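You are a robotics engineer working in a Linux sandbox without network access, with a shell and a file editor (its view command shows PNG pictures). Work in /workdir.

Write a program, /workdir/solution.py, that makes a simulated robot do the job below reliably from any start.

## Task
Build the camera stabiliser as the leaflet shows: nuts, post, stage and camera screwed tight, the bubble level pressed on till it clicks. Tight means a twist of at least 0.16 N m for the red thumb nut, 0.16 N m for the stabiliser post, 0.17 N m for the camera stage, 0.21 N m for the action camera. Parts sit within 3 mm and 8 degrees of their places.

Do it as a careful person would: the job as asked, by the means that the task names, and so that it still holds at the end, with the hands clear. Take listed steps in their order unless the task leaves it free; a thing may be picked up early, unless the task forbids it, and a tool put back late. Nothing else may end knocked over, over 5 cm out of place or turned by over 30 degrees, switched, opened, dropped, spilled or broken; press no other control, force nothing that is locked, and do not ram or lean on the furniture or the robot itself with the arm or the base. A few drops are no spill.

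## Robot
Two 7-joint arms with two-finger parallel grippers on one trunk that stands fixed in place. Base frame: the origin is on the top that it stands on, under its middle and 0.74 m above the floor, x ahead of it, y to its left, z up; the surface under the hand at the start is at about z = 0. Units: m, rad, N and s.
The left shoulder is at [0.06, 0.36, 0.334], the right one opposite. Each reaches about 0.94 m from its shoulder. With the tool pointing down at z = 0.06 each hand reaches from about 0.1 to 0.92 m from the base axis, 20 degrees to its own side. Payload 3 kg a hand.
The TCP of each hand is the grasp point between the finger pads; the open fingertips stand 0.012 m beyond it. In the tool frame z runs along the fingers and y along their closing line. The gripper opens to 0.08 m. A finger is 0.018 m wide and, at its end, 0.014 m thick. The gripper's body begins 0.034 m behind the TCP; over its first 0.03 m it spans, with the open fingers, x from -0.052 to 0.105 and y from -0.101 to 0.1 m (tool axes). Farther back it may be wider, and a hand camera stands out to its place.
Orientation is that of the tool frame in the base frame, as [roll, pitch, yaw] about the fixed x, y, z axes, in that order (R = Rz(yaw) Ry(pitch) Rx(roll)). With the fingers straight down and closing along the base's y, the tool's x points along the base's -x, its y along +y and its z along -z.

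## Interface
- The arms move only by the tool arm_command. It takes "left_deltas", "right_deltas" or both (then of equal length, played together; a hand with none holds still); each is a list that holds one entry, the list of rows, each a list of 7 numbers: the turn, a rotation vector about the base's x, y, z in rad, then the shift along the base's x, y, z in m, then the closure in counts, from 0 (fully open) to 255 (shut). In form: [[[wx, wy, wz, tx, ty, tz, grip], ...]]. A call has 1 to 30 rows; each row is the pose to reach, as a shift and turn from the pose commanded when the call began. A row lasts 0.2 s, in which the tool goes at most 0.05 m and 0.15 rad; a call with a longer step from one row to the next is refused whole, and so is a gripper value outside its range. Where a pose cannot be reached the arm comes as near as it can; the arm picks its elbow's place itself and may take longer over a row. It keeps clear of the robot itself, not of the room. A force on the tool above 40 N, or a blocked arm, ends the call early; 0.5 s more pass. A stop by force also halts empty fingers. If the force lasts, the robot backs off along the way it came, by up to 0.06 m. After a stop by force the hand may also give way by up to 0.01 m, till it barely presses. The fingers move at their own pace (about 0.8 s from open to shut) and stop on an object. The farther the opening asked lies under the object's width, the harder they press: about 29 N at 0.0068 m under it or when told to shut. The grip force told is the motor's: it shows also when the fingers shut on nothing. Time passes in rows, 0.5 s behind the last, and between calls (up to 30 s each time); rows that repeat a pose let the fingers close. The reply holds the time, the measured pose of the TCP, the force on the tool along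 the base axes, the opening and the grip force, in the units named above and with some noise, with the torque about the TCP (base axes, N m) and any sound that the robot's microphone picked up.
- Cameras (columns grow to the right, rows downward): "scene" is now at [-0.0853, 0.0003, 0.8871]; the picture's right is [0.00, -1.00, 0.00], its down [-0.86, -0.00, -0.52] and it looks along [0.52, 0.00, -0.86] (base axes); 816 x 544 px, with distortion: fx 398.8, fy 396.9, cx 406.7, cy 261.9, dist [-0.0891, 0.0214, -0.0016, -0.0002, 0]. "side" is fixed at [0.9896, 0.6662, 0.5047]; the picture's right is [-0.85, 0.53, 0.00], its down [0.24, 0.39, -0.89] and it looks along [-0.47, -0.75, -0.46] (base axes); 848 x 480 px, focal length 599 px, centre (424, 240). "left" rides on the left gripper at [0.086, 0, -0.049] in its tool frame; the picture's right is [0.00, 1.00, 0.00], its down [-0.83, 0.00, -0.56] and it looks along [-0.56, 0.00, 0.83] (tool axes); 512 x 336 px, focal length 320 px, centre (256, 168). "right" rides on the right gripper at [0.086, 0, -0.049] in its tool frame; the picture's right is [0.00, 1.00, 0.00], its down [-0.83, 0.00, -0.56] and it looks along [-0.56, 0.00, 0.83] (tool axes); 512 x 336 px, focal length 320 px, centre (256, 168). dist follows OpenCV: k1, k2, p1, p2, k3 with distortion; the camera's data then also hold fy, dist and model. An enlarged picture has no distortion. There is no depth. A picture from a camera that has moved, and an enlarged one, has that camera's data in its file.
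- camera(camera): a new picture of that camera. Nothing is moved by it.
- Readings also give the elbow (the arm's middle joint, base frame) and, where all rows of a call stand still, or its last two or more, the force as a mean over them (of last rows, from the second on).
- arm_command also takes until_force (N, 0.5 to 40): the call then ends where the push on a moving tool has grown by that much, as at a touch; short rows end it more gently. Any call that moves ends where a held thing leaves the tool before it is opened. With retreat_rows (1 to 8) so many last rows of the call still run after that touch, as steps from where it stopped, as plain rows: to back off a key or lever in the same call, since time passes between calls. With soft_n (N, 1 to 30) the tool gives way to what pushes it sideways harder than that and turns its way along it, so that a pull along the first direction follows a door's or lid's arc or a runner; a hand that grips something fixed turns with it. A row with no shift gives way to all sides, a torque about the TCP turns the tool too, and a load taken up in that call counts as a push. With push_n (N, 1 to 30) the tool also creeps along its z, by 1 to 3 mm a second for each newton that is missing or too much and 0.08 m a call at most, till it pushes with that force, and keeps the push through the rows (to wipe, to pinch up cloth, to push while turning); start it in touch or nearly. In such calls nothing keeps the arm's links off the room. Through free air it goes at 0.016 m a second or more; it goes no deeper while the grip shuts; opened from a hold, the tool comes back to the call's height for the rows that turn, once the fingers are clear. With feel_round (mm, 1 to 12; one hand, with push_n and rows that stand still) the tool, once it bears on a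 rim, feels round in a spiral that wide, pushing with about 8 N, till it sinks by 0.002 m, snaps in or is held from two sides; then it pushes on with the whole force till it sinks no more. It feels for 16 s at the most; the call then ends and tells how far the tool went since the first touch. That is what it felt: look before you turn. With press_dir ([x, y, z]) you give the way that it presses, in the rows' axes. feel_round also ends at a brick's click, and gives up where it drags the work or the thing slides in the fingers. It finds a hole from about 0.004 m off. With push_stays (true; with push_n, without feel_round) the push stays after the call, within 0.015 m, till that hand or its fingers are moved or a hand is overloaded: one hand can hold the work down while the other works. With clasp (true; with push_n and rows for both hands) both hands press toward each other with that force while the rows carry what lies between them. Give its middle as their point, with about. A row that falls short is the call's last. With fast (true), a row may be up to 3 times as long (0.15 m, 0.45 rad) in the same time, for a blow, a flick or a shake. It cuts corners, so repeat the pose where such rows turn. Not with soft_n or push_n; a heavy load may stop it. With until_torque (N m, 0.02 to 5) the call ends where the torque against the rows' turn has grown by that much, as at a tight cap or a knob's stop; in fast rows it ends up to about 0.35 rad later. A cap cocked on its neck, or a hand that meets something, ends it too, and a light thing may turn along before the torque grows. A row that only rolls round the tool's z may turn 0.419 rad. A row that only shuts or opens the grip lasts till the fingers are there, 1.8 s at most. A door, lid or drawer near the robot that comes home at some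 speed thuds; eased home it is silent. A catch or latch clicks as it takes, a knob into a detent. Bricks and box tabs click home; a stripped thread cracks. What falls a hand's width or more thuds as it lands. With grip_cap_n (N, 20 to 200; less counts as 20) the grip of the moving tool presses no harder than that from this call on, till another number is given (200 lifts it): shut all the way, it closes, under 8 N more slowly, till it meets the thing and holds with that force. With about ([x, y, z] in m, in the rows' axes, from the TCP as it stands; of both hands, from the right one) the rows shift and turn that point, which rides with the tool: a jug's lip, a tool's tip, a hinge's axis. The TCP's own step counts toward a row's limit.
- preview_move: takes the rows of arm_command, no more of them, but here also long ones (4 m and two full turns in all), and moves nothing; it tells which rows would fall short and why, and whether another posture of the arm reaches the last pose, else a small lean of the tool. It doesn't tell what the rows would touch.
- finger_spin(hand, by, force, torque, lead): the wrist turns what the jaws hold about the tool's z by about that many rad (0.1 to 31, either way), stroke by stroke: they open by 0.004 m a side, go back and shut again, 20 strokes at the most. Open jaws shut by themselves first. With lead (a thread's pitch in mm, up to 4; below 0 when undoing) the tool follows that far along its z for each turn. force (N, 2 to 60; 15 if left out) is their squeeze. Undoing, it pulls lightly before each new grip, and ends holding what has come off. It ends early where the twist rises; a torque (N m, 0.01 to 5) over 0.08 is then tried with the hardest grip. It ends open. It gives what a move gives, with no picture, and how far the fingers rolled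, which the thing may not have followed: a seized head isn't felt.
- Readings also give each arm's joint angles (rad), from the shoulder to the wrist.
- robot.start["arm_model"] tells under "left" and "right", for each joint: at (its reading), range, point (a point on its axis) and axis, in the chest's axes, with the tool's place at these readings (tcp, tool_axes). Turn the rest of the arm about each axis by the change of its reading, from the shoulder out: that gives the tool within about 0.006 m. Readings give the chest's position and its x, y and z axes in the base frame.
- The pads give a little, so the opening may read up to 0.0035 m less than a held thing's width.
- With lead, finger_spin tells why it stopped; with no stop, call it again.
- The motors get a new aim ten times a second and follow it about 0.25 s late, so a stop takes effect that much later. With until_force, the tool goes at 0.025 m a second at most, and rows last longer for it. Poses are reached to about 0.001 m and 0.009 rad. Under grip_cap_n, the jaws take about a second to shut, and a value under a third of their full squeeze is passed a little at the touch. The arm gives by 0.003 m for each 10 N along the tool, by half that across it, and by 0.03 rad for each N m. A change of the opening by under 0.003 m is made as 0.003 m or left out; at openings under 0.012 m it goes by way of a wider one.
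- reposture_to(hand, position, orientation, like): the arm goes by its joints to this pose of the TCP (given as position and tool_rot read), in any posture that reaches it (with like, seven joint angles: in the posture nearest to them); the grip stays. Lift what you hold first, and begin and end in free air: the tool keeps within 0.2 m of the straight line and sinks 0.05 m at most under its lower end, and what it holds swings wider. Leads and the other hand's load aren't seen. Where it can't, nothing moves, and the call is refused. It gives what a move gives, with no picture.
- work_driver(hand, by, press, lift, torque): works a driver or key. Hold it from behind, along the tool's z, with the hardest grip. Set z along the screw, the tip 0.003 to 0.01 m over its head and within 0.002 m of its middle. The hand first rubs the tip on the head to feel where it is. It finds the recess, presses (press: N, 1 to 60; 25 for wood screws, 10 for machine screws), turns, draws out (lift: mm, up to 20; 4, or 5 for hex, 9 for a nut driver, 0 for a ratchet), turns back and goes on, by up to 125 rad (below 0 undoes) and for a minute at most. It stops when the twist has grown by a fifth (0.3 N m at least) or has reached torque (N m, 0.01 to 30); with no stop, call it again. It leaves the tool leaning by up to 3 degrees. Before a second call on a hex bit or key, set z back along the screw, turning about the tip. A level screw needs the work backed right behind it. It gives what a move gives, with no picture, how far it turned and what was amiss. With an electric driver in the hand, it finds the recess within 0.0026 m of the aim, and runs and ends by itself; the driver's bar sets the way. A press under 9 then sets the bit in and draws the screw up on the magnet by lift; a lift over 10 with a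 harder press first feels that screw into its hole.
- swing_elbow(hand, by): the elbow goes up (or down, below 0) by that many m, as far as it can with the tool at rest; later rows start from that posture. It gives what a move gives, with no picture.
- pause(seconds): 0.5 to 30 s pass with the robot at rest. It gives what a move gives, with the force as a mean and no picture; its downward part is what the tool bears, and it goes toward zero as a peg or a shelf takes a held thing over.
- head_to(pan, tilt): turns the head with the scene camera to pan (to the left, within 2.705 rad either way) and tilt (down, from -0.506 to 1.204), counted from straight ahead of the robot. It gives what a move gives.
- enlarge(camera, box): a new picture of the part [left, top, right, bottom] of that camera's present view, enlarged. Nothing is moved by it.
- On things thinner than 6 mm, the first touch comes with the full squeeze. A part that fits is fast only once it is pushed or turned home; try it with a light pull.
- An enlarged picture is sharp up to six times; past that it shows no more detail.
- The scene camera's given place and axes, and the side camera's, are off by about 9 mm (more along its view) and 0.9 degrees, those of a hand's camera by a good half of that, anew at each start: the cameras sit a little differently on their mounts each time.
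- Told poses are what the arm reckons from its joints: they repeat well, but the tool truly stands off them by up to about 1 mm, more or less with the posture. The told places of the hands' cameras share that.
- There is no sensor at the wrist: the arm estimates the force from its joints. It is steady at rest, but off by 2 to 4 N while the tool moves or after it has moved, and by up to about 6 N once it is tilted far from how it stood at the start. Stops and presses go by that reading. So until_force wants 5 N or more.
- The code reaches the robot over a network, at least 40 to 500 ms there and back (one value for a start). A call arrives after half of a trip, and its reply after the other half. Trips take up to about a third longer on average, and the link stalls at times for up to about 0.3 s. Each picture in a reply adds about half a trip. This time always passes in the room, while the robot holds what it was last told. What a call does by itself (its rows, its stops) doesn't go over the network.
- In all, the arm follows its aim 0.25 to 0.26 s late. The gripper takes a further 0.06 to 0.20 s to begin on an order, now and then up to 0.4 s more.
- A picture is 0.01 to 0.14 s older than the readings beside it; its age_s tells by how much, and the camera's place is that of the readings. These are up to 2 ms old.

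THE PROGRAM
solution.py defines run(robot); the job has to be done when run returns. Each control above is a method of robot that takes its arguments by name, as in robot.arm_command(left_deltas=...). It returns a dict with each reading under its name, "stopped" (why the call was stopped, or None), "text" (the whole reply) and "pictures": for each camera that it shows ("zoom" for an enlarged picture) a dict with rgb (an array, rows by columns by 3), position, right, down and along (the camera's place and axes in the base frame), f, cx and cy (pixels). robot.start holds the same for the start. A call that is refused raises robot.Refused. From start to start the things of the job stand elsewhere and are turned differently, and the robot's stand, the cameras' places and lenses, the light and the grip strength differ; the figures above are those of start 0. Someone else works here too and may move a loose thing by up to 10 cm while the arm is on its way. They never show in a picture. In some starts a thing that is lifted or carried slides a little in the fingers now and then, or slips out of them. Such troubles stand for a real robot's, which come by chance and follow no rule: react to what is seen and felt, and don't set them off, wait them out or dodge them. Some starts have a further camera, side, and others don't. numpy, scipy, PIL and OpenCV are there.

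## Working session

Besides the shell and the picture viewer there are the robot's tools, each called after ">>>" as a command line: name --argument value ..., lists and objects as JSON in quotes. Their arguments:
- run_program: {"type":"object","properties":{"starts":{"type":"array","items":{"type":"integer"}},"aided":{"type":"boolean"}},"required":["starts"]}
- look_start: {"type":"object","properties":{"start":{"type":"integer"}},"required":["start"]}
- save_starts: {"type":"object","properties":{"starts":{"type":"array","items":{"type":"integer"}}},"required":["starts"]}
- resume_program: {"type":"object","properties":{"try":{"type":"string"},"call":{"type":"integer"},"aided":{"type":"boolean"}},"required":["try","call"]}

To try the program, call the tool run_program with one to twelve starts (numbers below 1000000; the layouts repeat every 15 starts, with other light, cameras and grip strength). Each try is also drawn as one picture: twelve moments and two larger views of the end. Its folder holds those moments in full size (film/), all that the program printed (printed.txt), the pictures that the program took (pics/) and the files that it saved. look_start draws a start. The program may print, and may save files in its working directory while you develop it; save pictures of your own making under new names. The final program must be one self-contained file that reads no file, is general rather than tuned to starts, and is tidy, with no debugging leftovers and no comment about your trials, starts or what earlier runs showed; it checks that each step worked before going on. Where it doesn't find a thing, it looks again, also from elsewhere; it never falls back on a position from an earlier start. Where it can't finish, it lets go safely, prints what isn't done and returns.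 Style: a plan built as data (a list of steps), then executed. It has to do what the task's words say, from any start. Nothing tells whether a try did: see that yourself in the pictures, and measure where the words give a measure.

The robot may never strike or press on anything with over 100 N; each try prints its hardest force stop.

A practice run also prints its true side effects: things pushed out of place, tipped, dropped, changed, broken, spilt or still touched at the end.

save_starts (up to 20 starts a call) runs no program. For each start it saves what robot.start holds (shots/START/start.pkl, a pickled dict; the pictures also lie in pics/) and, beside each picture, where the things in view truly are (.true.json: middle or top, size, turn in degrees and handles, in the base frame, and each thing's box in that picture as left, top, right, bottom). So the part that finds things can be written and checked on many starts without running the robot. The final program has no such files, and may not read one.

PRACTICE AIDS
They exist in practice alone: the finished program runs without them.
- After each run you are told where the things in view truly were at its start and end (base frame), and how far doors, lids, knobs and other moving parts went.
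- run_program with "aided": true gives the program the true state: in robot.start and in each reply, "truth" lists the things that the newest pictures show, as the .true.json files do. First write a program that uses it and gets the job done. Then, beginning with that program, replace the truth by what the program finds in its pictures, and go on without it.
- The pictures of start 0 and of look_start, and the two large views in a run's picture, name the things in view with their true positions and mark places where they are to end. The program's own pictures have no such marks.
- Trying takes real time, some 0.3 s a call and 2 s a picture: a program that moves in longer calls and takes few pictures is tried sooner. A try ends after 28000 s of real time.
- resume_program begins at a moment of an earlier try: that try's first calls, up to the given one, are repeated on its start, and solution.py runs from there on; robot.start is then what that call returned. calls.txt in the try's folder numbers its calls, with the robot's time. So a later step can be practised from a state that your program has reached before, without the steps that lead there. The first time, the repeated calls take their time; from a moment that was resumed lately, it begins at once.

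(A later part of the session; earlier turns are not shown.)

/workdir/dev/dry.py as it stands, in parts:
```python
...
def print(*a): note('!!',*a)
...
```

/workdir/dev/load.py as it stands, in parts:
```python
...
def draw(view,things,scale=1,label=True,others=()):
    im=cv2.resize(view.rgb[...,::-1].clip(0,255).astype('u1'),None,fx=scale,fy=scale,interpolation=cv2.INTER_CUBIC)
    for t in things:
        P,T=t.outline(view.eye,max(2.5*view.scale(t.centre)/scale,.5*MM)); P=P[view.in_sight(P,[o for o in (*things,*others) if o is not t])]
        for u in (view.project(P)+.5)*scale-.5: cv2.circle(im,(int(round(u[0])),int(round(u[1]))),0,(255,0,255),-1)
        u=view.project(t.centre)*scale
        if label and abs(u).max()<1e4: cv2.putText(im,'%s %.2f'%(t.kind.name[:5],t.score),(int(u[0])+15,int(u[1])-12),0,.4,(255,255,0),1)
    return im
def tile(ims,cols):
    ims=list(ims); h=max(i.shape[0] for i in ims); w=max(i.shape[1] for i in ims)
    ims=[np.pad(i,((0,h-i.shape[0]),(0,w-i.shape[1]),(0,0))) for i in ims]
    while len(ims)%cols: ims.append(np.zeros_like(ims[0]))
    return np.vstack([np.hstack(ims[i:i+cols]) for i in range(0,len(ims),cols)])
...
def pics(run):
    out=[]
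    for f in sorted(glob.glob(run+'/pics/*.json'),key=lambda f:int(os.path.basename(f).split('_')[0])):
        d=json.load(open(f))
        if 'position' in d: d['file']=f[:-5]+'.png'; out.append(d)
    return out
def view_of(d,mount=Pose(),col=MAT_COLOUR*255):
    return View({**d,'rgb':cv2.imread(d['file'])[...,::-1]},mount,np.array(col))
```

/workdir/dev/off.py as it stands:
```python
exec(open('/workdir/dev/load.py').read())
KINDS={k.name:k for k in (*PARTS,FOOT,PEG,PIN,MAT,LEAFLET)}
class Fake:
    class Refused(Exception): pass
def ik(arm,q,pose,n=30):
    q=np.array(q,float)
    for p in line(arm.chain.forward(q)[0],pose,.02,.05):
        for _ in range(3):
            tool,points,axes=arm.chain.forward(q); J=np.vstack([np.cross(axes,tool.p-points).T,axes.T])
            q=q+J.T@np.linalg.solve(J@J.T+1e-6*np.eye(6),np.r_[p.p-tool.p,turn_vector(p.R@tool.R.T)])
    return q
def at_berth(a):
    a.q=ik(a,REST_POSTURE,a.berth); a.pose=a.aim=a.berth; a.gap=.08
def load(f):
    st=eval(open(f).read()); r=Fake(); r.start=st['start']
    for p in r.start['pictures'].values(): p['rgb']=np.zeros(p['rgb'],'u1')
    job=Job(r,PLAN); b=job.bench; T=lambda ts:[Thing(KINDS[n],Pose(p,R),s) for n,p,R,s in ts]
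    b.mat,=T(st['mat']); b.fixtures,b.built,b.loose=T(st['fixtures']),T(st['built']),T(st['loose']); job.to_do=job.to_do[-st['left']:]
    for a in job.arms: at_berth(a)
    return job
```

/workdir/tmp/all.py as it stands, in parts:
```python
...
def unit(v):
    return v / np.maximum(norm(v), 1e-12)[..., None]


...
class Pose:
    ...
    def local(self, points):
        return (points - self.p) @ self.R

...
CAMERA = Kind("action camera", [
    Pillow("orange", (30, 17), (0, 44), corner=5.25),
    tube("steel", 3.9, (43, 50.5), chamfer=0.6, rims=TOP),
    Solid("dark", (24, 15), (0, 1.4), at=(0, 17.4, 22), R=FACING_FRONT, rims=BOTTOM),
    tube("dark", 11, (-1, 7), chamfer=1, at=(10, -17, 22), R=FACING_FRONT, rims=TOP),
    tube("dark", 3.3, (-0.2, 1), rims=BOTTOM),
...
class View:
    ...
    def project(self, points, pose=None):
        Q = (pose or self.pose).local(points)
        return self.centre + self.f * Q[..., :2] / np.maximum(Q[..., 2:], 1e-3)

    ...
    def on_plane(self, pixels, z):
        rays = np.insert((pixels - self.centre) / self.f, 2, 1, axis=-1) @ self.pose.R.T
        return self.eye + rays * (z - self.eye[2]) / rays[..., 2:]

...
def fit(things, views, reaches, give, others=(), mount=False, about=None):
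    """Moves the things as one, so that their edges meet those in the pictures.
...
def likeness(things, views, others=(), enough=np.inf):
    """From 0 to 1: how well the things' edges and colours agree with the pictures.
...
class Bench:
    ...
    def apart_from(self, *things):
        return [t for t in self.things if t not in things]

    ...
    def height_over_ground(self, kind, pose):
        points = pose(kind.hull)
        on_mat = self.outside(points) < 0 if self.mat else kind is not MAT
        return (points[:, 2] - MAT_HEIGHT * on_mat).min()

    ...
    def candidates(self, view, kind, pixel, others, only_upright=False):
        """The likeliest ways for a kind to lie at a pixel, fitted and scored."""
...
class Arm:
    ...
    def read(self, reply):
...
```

View /workdir/tmp/m2.png

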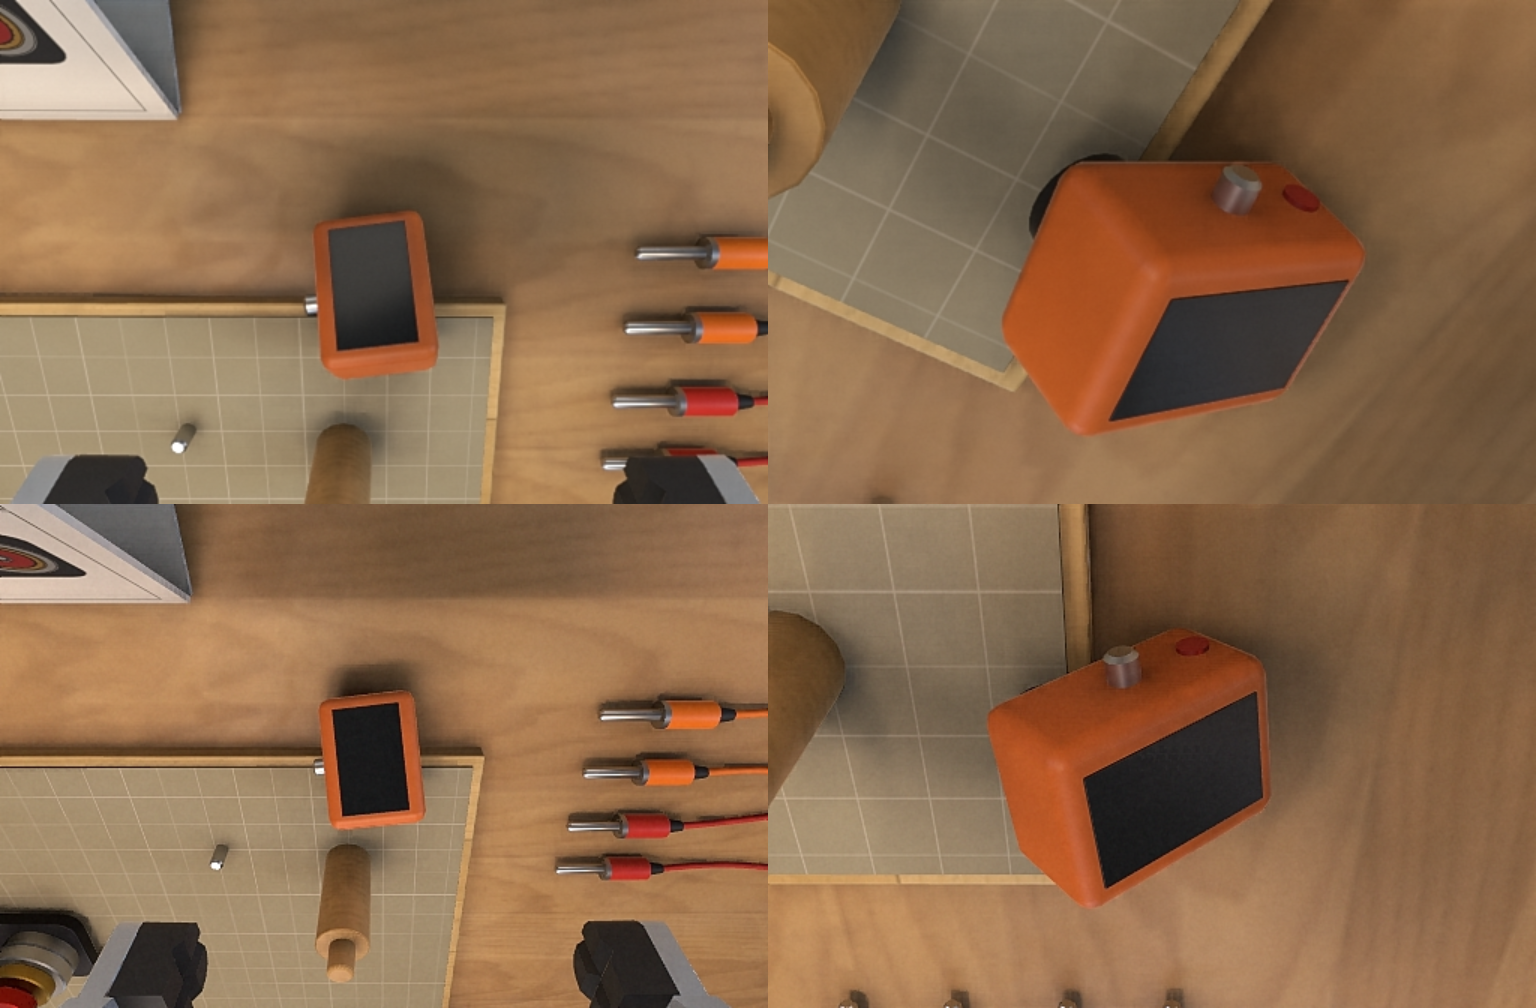

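```bash
cd /workdir && cat > tmp/t4.py <<'E'
exec(open('/workdir/dev/off.py').read())
f='runs/021_start20/state17.txt'; st=eval(open(f).read()); J=load(f); b=J.bench
P=pics('runs/021_start20')[-8:]
vs=[view_of(d,Pose(*st['cams'][k][0]),st['cams'][k][1]) for d,k in zip(P[1:5],(1,1,0,0))]
cam=[t for t in b.loose if t.kind is CAMERA][0]; others=b.apart_from(cam)
CAMERA.rests=(Z,unit(Y+.25*X),unit(Y+.5*X),unit(Y+.8*X),-Y,X,-X,-Z)
G=[]
for v in vs:
    t0=time.time(); c=b.candidates(v,CAMERA,v.project(cam.pose(CAMERA.solids[0].pose.p)),others)
    print([(round(float(t.score),2),t.pose.R[2].round(2)) for t in c],time.time()-t0); G+=c
for g in G:
    fit([g],vs[:2],(5,3,2,1.5,1),(4,4,4,8,8,8),others); g.score=likeness([g],vs[:2],others)
G.sort(key=lambda g:-g.score); print([(round(float(t.score),2),t.pose.R[2].round(2)) for t in G[:6]])
g=G[0]; print(g.centre,b.height_over_ground(CAMERA,g.pose))
# button
px={1:(1301-768,198),3:(1191-768,645-504)}
eyes=[];pts=[]
for k,u in px.items():
    v=vs[k]; p=v.on_plane(np.array(u)/1.5,0.03); eyes.append(v.eye); pts.append(p)
    d=g.pose.local(p)-g.pose.local(v.eye); e=g.pose.local(v.eye)
    for z in (.044,.045,.046): print(k,z,(e+d*(z-e[2])/d[2])*1000)
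cv2.imwrite('tmp/m.png',tile([draw(v,[g],1.5) for v in vs],2))
E
python tmp/t4.py
```

```text
[(0.72, array([ 0.61,  0.79, -0.  ])), (0.72, array([ 0.61,  0.79, -0.  ])), (0.57, array([ 0.53,  0.85, -0.02])), (0.18, array([0.09, 0.99, 0.09]))] 2.318152666091919
[(0.64, array([ 0.6,  0.8, -0. ])), (0.64, array([ 0.6,  0.8, -0. ])), (0.64, array([ 0.6,  0.8, -0. ])), (0.64, array([ 0.6,  0.8, -0. ]))] 6.234328746795654
[(0.71, array([ 0.59,  0.81, -0.01])), (0.71, array([ 0.59,  0.81, -0.01])), (0.47, array([ 0.41,  0.91, -0.  ])), (0.34, array([ 0.47,  0.88, -0.01]))] 1.8620140552520752
[(0.73, array([ 0.59,  0.8 , -0.  ])), (0.71, array([ 0.6,  0.8, -0. ])), (0.45, array([0.53, 0.85, 0.03])), (0.36, array([0.49, 0.87, 0.06]))] 4.018007516860962
[(0.73, array([ 0.6 ,  0.8 , -0.01])), (0.73, array([ 0.6 ,  0.8 , -0.01])), (0.73, array([ 0.6 ,  0.8 , -0.01])), (0.73, array([ 0.6 ,  0.8 , -0.01])), (0.73, array([ 0.6 ,  0.8 , -0.01])), (0.73, array([ 0.6 ,  0.8 , -0.01]))]
[0.336 0.289 0.029] 0.000862637016367216
1 0.044 [-21.207  -0.317  44.   ]
1 0.045 [-19.344   0.96   45.   ]
1 0.046 [-17.482   2.236  46.   ]
3 0.044 [-23.898  -4.373  44.   ]
3 0.045 [-22.591  -2.656  45.   ]
3 0.046 [-21.284  -0.939  46.   ]
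```

View /workdir/tmp/m.png

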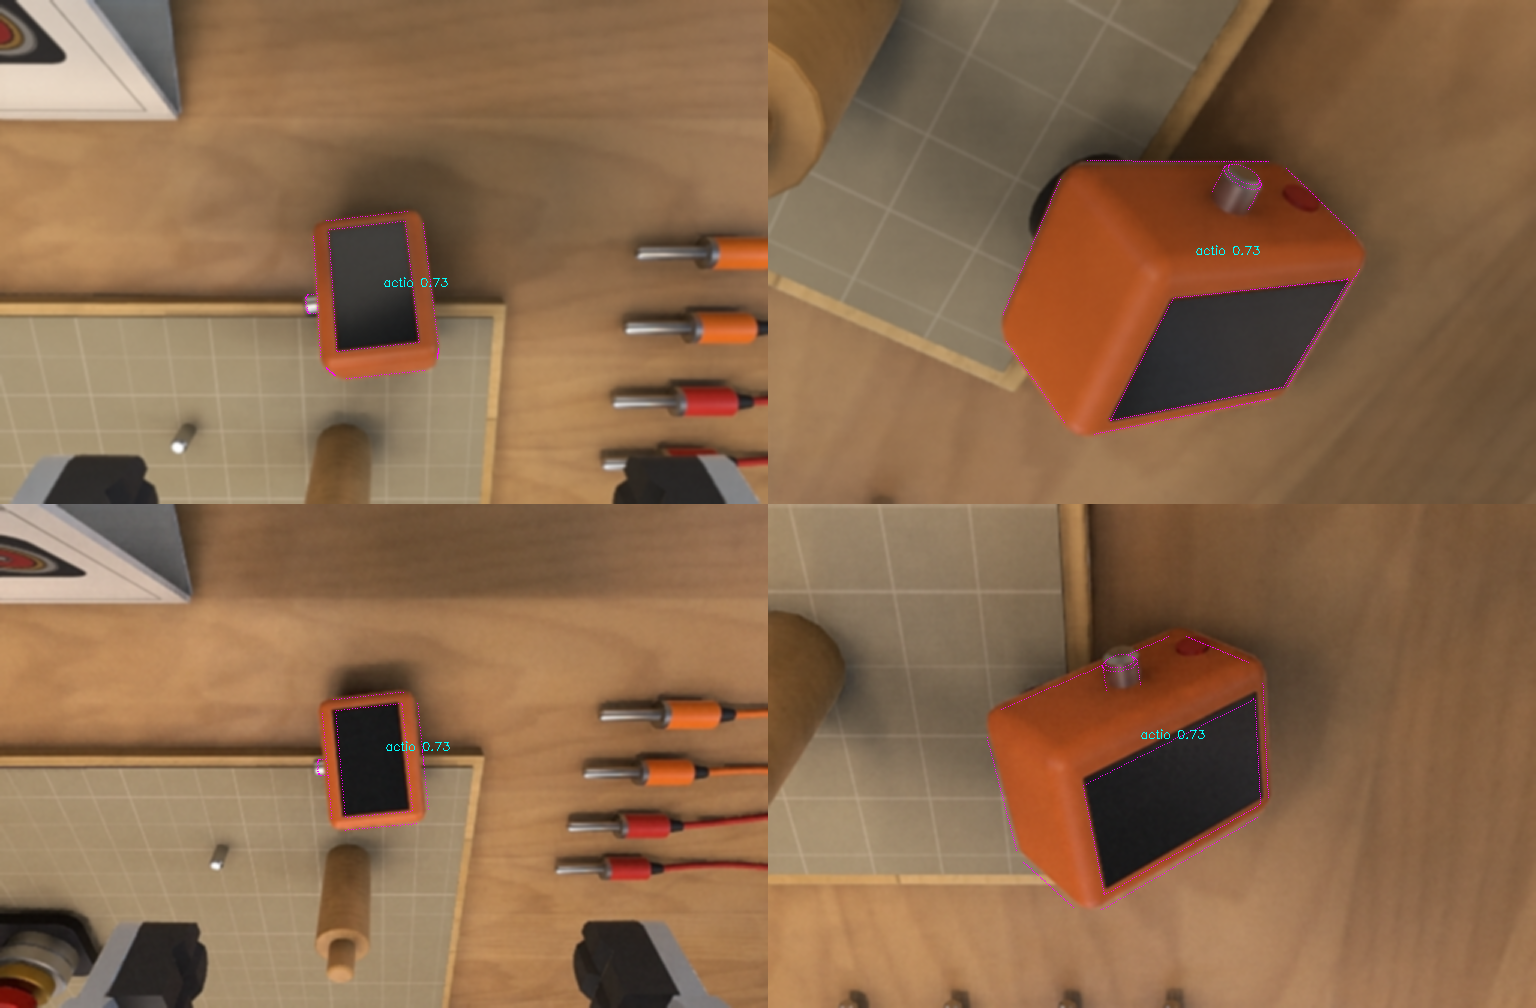

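```bash
cd /workdir && cat dev/fl.py; cat tmp/tq.py; grep -n "turn_tight" runs/021_start20/log.txt; awk '$1>=646 && $1<=696' runs/021_start20/log.txt | cut -c1-230
```

```text
import sys,re
# usage: fl.py run from to [width]  : compact log between calls, without survey listings
run,a,b=sys.argv[1],int(sys.argv[2]),int(sys.argv[3]); w=int(sys.argv[4]) if len(sys.argv)>4 else 210
skip=None
for l in open('/workdir/runs/%s/log.txt'%run):
    m=re.match(r' *(\d+) +[\d.]+ ( *)(.*)',l)
    if not m or not a<=int(m[1])<=b: continue
    t=m[3]
    if t.startswith(('> survey','> search','> calibrate','> first')): skip=len(m[2])
    elif skip is not None and len(m[2])<=skip: skip=None
    if skip is not None and re.search(r' s[01]\.\d\d',t) and not t.startswith(('work','like')): continue
    t=re.sub(r' T \[.*?\]','',t) if '-T' not in sys.argv else t
    t=re.sub(r'; the commanded pose.*?(?=\||$)','',t); t=re.sub(r' +',' ',t).replace('[ ','[').replace(' ]',']').replace('counterweight','cw').replace('stabiliser ','')
    print(m[1],t[:w])
import re,glob,numpy as np
free=[]
for f in sorted(glob.glob('runs/02[01]_*/log.txt')):
    rows=[]; step=''; out=[]
    for l in open(f):
        if 'STEP' in l: step=l.split('STEP')[1].split('wall')[0].split()[-1]
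        m=re.match(r' *(\d+) .*? \. ([lr]) .*?n(\d+) g(\d+) (\S*) ?p \[.*yaw (\S+) .*T \[(.*?)\] gap',l)
        if m: rows.append((int(m[1]),int(m[4]),m[5],float(m[6]),float(m[7].split(',')[2]),'stopped' in l,step))
        if 'felt True' in l: rows.append('felt')
        m=re.search(r'height (\S+) .*?\[.*?(\S+)\] yaw.*foot.*?\] yaw (\S+)',l)
        if m and len(rows) and out and out[-1].endswith('!'): out[-1]+=' h%s footyaw%s'%(m[1],m[3])
        if len(rows)>3 and m is None and rows[-1]!='felt' and ' . ' in l and rows[-1][1]<255:
            felt=rows[-2]=='felt'; a=rows[-3] if felt else rows[-2]
            if a!='felt' and a[2].startswith('torque') and a[1]==255:
                d=a[4]-rows[-1][4]
                if felt: out.append('\n   %d %s %.2f!'%(a[0],step,d))
                else:
                    free.append(d)
                    if abs(d)>.08: out.append('\n   (%d %s %.2f %s)'%(a[0],step,d,a[5]))
    print(f,*out)
print(len(free),np.mean(free),np.std(free),np.percentile(free,[1,5,25,50,75,95,99]))
102:  649 1383.3  > turn_tight left   
138:  671 1426.8  > turn_tight left   
  646 1378.1   . l  n5 g255 p [492.5  -2.9 210.2] yaw 68.7 tilt 0.2 F [0.6, 0.6, -2.3] T [-0.24, 0.17, -0.19] gap 46.7 gf 37 el 0.63 q  
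  647 1379.8   . l  n4 g255 p [493.7  -1.9 209.9] yaw 68.7 tilt 0.2 F [1.9, -0.3, -2.5] T [-0.1, 0.05, -0.09] gap 46.7 gf 37 el 0.63 q  
  648 1381.6   . l  n4 g255 p [492.7  -3.  210.1] yaw 68.7 tilt 0.2 F [0.1, -0.6, -1.3] T [0.12, -0.08, -0.29] gap 46.7 gf 37 el 0.63 q  
  649 1383.3   . l  n3 g255 _force=8 p [492.3  -3.5 200.9] yaw 68.6 tilt 0.2 F [1.6, -1.6, 0.2] T [0.19, 0.02, -0.32] gap 46.7 gf 37 el 0.62 q  stopped in row 3: F was asked; the commanded pose now lies on the row's line, as far a
  649 1383.3  > turn_tight left   
  650 1385.0   . l  n30 g255 torque=0.3 p [492.3  -3.5 200.8] yaw 51.5 tilt 0.2 F [-1.5, 0.1, -1.5] T [0.04, -0.15, -0.03] gap 46.7 gf 37 el 0.62 q [ 0.5  0.2  0.2  2.1 -0.1  0.8  1.6] stopped in row 3: T; 
  651 1387.3   . l  n7 g255 torque=0.3 p [492.2  -3.3 200.7] yaw 28.9 tilt 0.2 F [0.0, -0.9, -1.5] T [0.07, 0.1, -0.1] gap 46.7 gf 37 el 0.62 q  
  652 1388.7   . l  n1 g67 p [492.2  -3.3 200.7] yaw 28.9 tilt 0.2 F [0.5, -0.6, -1.6] T [0.07, 0.1, -0.13] gap 58.7 gf 0 el 0.62 q  
  653 1389.8   . l  n1 g67 p [492.2  -3.3 200.7] yaw 28.9 tilt 0.2 F [0.4, -0.7, -1.5] T [0.08, 0.09, -0.12] gap 58.7 gf 0 el 0.62 q  
  654 1391.2   . l  n2 g67 p [491.9  -3.6 200.4] yaw 67.8 tilt 0.1 F [-0.8, -1.5, -3.5] T [0.31, -0.21, -0.16] gap 58.7 gf 0 el 0.62 q  
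  655 1393.2   . l  n1 g255 p [492.2  -3.5 200.4] yaw 67.5 tilt 0.1 F [-0.3, -1.8, -3.5] T [0.34, -0.13, -0.15] gap 46.7 gf 37 el 0.62 q  
  656 1397.1   . l  n14 g255 torque=0.3 p [492.7  -3.3 199.2] yaw 117.6 tilt 0.2 F [0.3, -1.2, -2.2] T [0.13, -0.26, -0.33] gap 46.7 gf 37 el 0.62 q [-0.1  0.3  0.8  2.1 -0.3  0.8 -3.3] 
  657 1398.6   . l  n1 g67 p [492.7  -3.3 199.2] yaw 117.8 tilt 0.1 F [-0.1, -0.9, -2.4] T [0.12, -0.29, -0.29] gap 58.7 gf 0 el 0.62 q  
  658 1399.8   . l  n1 g67 p [492.7  -3.3 199.2] yaw 117.8 tilt 0.1 F [-0.1, -0.8, -2.4] T [0.12, -0.29, -0.3] gap 58.7 gf 0 el 0.62 q  
  659 1403.3   . l  n13 g67 p [492.4  -3.5 199.2] yaw 57.6 tilt 0.1 F [0.2, -0.1, -2.4] T [0.1, 0.01, -0.43] gap 58.7 gf 0 el 0.62 q [ 0.5  0.2  0.2  2.1 -0.1  0.8  1.7] 
  660 1405.2   . l  n1 g255 p [492.6  -3.3 199.3] yaw 57.1 tilt 0.1 F [0.1, 0.0, -1.9] T [0.09, -0.03, -0.39] gap 46.9 gf 37 el 0.62 q  
  661 1406.7   . l  n30 g255 torque=0.3 p [492.6  -3.2 199.3] yaw 50.8 tilt 0.0 F [0.1, -1.7, -3.4] T [0.2, 0.07, -0.3] gap 46.9 gf 36 el 0.62 q [ 0.5  0.2  0.2  2.1 -0.1  0.8  1.6] stopped in row 4: T; 
  662 1409.6   . l  n7 g255 torque=0.3 p [492.5  -3.2 199.2] yaw 32.7 tilt 0.0 F [0.7, -0.3, -2.3] T [0.12, -0.1, -0.13] gap 46.9 gf 37 el 0.62 q  stopped in row 6: T; 
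  662 1409.6   felt True
  663 1411.1  . l  n1 g67 p [492.5  -3.1 199.2] yaw 32.7 tilt 0.0 F [0.8, -0.2, -2.5] T [0.11, -0.1, -0.11] gap 58.9 gf 0 el 0.62 q  
  664 1412.7  . l  n3 g67 p [492.6  -3.1 254.6] yaw 32.7 tilt 0.0 F [0.3, 0.1, -2.5] T [-0.13, -0.16, -0.17] gap 58.9 gf 0 el 0.64 q  
  664 1412.7  > sight left  camera stage
  665 1415.0   . l  n6 g0 p [478.5  -3.5 295.1] yaw 0.3 tilt 0.1 F [-0.2, -0.5, -2.8] T [-0.1, -0.18, -0.33] gap 80.0 gf 0 el 0.65 q  
  666 1415.0   work 0.36 [492.6  -2.7  12. ] yaw 89.6 tilt 0.0
  666 1415.0   work 0.37 [492.6  -2.7  12. ] yaw 89.6 tilt 0.0
  666 1415.0   work 0.37 [492.7  -2.7  12. ] yaw 89.5 tilt 0.0
  666 1415.0   work 0.37 [492.7  -2.7  12. ] yaw 89.7 tilt 0.0
  666 1415.0   work 0.15 [492.4  -2.7  12. ] yaw 84.0 tilt 0.0
  666 1415.0   work 0.16 [492.6  -2.9  12. ] yaw 95.5 tilt 0.0
  666 1415.0   work 0.10 [492.5  -3.   12. ] yaw 76.8 tilt 0.0
  666 1415.0   work 0.10 [492.5  -2.7  12. ] yaw 102.1 tilt 0.0
  666 1415.0   height 1000.0 camera stage [492.7  -2.8 181.9] yaw 89.6 tilt 0.0 s0.52 | err [-0.3  0.2 -0.1] true yaw 136.0 tilt 0 foot stabiliser foot [492.6  -2.7  12. ] yaw 89.6 tilt 0.0 s0.00 | err [ 0.6  0.3 -0.1] true yaw 90
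  666 1415.0  > take_hold left camera stage
  666 1415.0   > grip left camera stage  
  667 1420.1    . l  n2 g57 p [492.8  -2.9 254.3] yaw -0.2 tilt 0.1 F [-0.3, -0.4, -2.9] T [-0.06, -0.11, -0.1] gap 61.9 gf 0 el 0.64 q  
  668 1420.1    likeness grip 0.58 camera stage [492.8  -2.8 181.9] yaw 89.6 tilt 0.0 s0.52 | err [-0.2  0.2 -0.1] true yaw 136.0 tilt 0
  669 1422.0    . l  n1 g57 p [492.9  -2.9 244.3] yaw -0.2 tilt 0.1 F [-0.1, -1.2, -2.6] T [0.01, -0.25, -0.12] gap 61.9 gf 0 el 0.63 q  
  670 1424.7    . l  n5 g57 _force=8 p [492.6  -2.6 198.5] yaw -0.2 tilt 0.1 F [0.7, 0.2, -0.5] T [-0.14, 0.05, -0.11] gap 61.9 gf 0 el 0.62 q  
  671 1426.8    . l  n1 g255 p [492.7  -2.9 198.9] yaw -0.2 tilt 0.1 F [0.6, -0.3, -0.7] T [-0.12, 0.05, -0.13] gap 46.7 gf 37 el 0.62 q  
  671 1426.8    grasp [492.7  -2.8 198.9] yaw 179.6 tilt 180.0 gap 62 margin 18 cost 0.00 load [-0.1  0.  17. ] yaw 90.2 tilt 179.9
  671 1426.8  > turn_tight left   
  672 1428.1   . l  n1 g255 _force=8 p [492.8  -3.1 198.8] yaw -0.2 tilt 0.1 F [-0.4, 0.5, 3.3] T [-0.08, 0.09, -0.13] gap 46.7 gf 37 el 0.62 q  
  673 1435.8   . l  n30 g255 torque=0.3 p [492.9  -3.5 198.8] yaw -102.9 tilt 0.1 F [-1.8, 1.2, 2.5] T [0.07, 0.01, -0.25] gap 46.7 gf 37 el 0.62 q [ 0.3  0.2  0.4  2.1 -0.1  0.8 -1. ] 
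  674 1444.4   . l  n30 g255 torque=0.3 p [493.   -3.6 198.4] yaw 154.4 tilt 0.2 F [-1.0, 0.3, 3.2] T [0.11, 0.0, -0.06] gap 46.7 gf 37 el 0.62 q [ 0.   0.3  0.7  2.1 -0.3  0.8 -2.7] 
  675 1447.5   . l  n11 g255 torque=0.3 p [493.   -3.4 198.3] yaw 116.4 tilt 0.1 F [-0.5, -2.1, -0.4] T [0.29, -0.04, -0.19] gap 46.7 gf 37 el 0.62 q [-0.1  0.3  0.8  2.1 -0.3  0.8 -3.3] 
  676 1448.9   . l  n1 g67 p [493.   -3.1 196.5] yaw 116.4 tilt 0.1 F [-0.2, -1.6, -2.9] T [0.24, -0.1, -0.16] gap 58.7 gf 0 el 0.61 q  
  677 1450.0   . l  n1 g67 p [493.1  -3.2 196.6] yaw 116.4 tilt 0.1 F [-0.3, -1.5, -2.9] T [0.24, -0.11, -0.15] gap 58.7 gf 0 el 0.61 q  
  678 1453.6   . l  n13 g67 p [492.5  -3.1 196.1] yaw 58.2 tilt 0.0 F [0.4, -0.3, -2.4] T [-0.01, 0.03, -0.22] gap 58.7 gf 0 el 0.62 q [ 0.6  0.2  0.1  2.1 -0.   0.8  1.7] 
  679 1455.4   . l  n1 g255 p [493.1  -3.1 196.4] yaw 57.8 tilt 0.1 F [1.0, -0.4, -2.3] T [-0.04, 0.12, -0.13] gap 47.9 gf 37 el 0.62 q  
  680 1463.2   . l  n30 g255 torque=0.3 p [493.1  -3.4 196.1] yaw -44.3 tilt 0.1 F [0.8, -2.0, -2.3] T [-0.03, -0.1, -0.26] gap 47.9 gf 37 el 0.62 q [ 0.4  0.2  0.3  2.1 -0.1  0.8  0. ] 
  681 1472.9   . l  n30 g255 torque=0.3 p [492.4  -3.1 195.9] yaw -146.7 tilt 0.0 F [-0.6, -1.7, -5.1] T [0.06, -0.29, -0.28] gap 47.9 gf 37 el 0.62 q [ 0.2  0.3  0.6  2.1 -0.2  0.8 -1.7] 
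  682 1479.9   . l  n28 g255 torque=0.3 p [492.6  -2.8 195.7] yaw 144.1 tilt 0.1 F [-0.1, -0.2, -2.1] T [0.07, -0.12, -0.14] gap 47.9 gf 37 el 0.62 q [-0.   0.3  0.7  2.1 -0.3  0.8 -2.9] stopped in row 21: T; 
  683 1483.0   . l  n7 g255 torque=0.3 p [492.6  -2.8 195.6] yaw 121.1 tilt 0.0 F [0.1, -0.1, 0.1] T [0.08, 0.09, -0.26] gap 47.9 gf 37 el 0.61 q  
  684 1484.4   . l  n1 g67 p [492.5  -3.2 194.5] yaw 121.1 tilt 0.0 F [0.5, -0.3, -2.0] T [0.0, 0.06, -0.2] gap 58.9 gf 0 el 0.61 q  
  685 1485.5   . l  n1 g67 p [492.5  -2.9 195.6] yaw 121.1 tilt 0.0 F [1.0, -0.4, -2.3] T [-0.04, 0.08, -0.25] gap 58.9 gf 0 el 0.61 q  
  686 1489.1   . l  n13 g67 p [492.8  -3.1 195.7] yaw 58.1 tilt 0.2 F [0.8, -0.7, -2.1] T [0.12, 0.08, 0.05] gap 58.9 gf 0 el 0.62 q [ 0.6  0.2  0.1  2.1 -0.   0.8  1.7] 
  687 1491.0   . l  n1 g255 p [492.7  -3.1 195.7] yaw 57.9 tilt 0.2 F [0.6, -0.6, -1.9] T [0.1, 0.07, 0.05] gap 47.7 gf 37 el 0.62 q  
  688 1498.0   . l  n30 g255 torque=0.3 p [492.8  -3.3 195.3] yaw -44.5 tilt 0.2 F [-0.2, -1.3, -1.9] T [0.05, 0.01, -0.2] gap 47.7 gf 37 el 0.62 q [ 0.4  0.2  0.3  2.1 -0.1  0.8  0. ] 
  689 1503.6   . l  n30 g255 torque=0.3 p [492.5  -3.4 195.1] yaw -100.8 tilt 0.1 F [0.0, -1.3, -3.0] T [0.14, -0.02, -0.41] gap 47.7 gf 37 el 0.62 q [ 0.3  0.3  0.5  2.1 -0.2  0.8 -0.9] stopped in row 17: T; 
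  690 1505.0   . l  n7 g255 torque=0.3 p [492.5  -3.4 195.1] yaw -102.6 tilt 0.1 F [-0.2, -1.4, -4.2] T [0.16, -0.1, -0.41] gap 47.7 gf 37 el 0.62 q  stopped in row 3: T; 
  690 1505.0   felt True
  691 1506.5  . l  n1 g64 p [492.5  -3.4 195.1] yaw -102.6 tilt 0.1 F [-0.3, -1.5, -4.2] T [0.15, -0.12, -0.18] gap 59.7 gf 0 el 0.62 q  
  692 1508.1  . l  n3 g64 p [492.6  -3.6 250.3] yaw -102.6 tilt 0.1 F [-0.2, 0.2, -4.0] T [0.06, -0.03, -0.04] gap 59.7 gf 0 el 0.63 q  
  692 1508.1  > sight left  camera stage
  693 1512.0   . l  n14 g0 p [479.5  -3.1 293.4] yaw 0.5 tilt 0.1 F [1.5, -0.9, -2.2] T [0.15, 0.17, -0.3] gap 79.6 gf 0 el 0.64 q [ 0.3  0.1  0.4  2.1 -0.   1.   0.7] 
  694 1512.0   work 0.36 [492.9  -2.5  12. ] yaw 89.4 tilt 0.0
  694 1512.0   work 0.36 [492.9  -2.5  12. ] yaw 89.4 tilt 0.0
  694 1512.0   work 0.36 [492.9  -2.5  12. ] yaw 89.4 tilt 0.0
  694 1512.0   work 0.36 [492.9  -2.5  12. ] yaw 89.5 tilt 0.0
  694 1512.0   work 0.14 [492.6  -2.5  12. ] yaw 84.0 tilt 0.0
  694 1512.0   work 0.14 [492.2  -2.7  12. ] yaw 95.8 tilt 0.0
  694 1512.0   work 0.09 [492.2  -2.8  12. ] yaw 77.5 tilt 0.0
  694 1512.0   work 0.10 [492.6  -2.5  12. ] yaw 102.0 tilt 0.0
  694 1512.0   height 1000.0 camera stage [493.   -2.7 179.5] yaw 89.4 tilt 0.0 s0.52 | err [-0.   0.3  0.5] true yaw 156.0 tilt 0 foot stabiliser foot [492.9  -2.5  12. ] yaw 89.4 tilt 0.0 s0.00 | err [-0.1  0.5 -0.1] true yaw 89
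  694 1512.0  === STEP 17 screw on the camera wall 2913
  694 1512.0  > fetch 
  694 1512.0   > examine left action camera
  695 1518.7    . l  n9 g0 p [321.9 295.6 171.2] yaw 0.2 tilt 14.9 F [1.1, -1.8, -3.1] T [0.4, 0.06, -0.29] gap 79.6 gf 0 el 0.66 q [ 0.1 -0.4  0.1  2.9  0.1  0.9  0.1] 
```

```bash
cd /workdir && for r in runs/020_*; do echo $r; grep -E "STEP (8|10|11|12|13) |foot stabiliser" $r/log.txt | sed -E 's/.*foot stabiliser foot (\[.*\]) yaw ([-0-9.]+).*true yaw ([-0-9.]+).*/\3/; s/.*STEP ([0-9]+).*/S\1/' | tr '\n' ' '; echo; done; cat runs/021_start20/printed.txt | head -30
```

```text
runs/020_start15
90.0 90.0 90.0 90.0 90.0 90.0 S8 90.0 90.0 S10 S11 90.0 S11 90.0 S11 S11 S11 
runs/020_start16
90.0 90.0 90.0 90.0 90.0 
runs/020_start17
90.0 90.0 90.0 90.0 90.0 90.0 S8 90.0 85.0 S10 S11 83.0 82.0 S12 82.0 S13 S13 S13 S13 S13 S13 
runs/020_start18
90.0 90.0 90.0 90.0 90.0 90.0 S8 90.0 90.0 S10 S11 89.0 S12 89.0 S13 S13 S13 S13 S13 S13 
runs/020_start19
90.0 90.0 90.0 89.0 89.0 89.0 S8 S8 89.0 89.0 S10 S11 87.0 S11 S11 S11 S11 S11 
runs/020_start20
90.0 90.0 90.0 90.0 90.0 90.0 S8 90.0 90.0 90.0 S10 S11 90.0 S12 90.0 S13 S13 S13 S13 90.0 90.0 
runs/020_start21
90.0 90.0 90.0 90.0 90.0 90.0 S8 90.0 90.0 S10 S11 85.0 S12 85.0 S13 S13 S13 S13 S13 S13 
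runs/020_start22
90.0 90.0 90.0 90.0 90.0 90.0 S8 90.0 
runs/020_start23
90.0 90.0 90.0 
runs/020_start25
90.0 90.0 90.0 90.0 90.0 90.0 S8 90.0 89.0 S10 S11 S11 S11 S11 S11 S11 
screw on the camera: the two views of the action camera do not agree
LIMIT
left 3 t 1589.7 wall 3003
```

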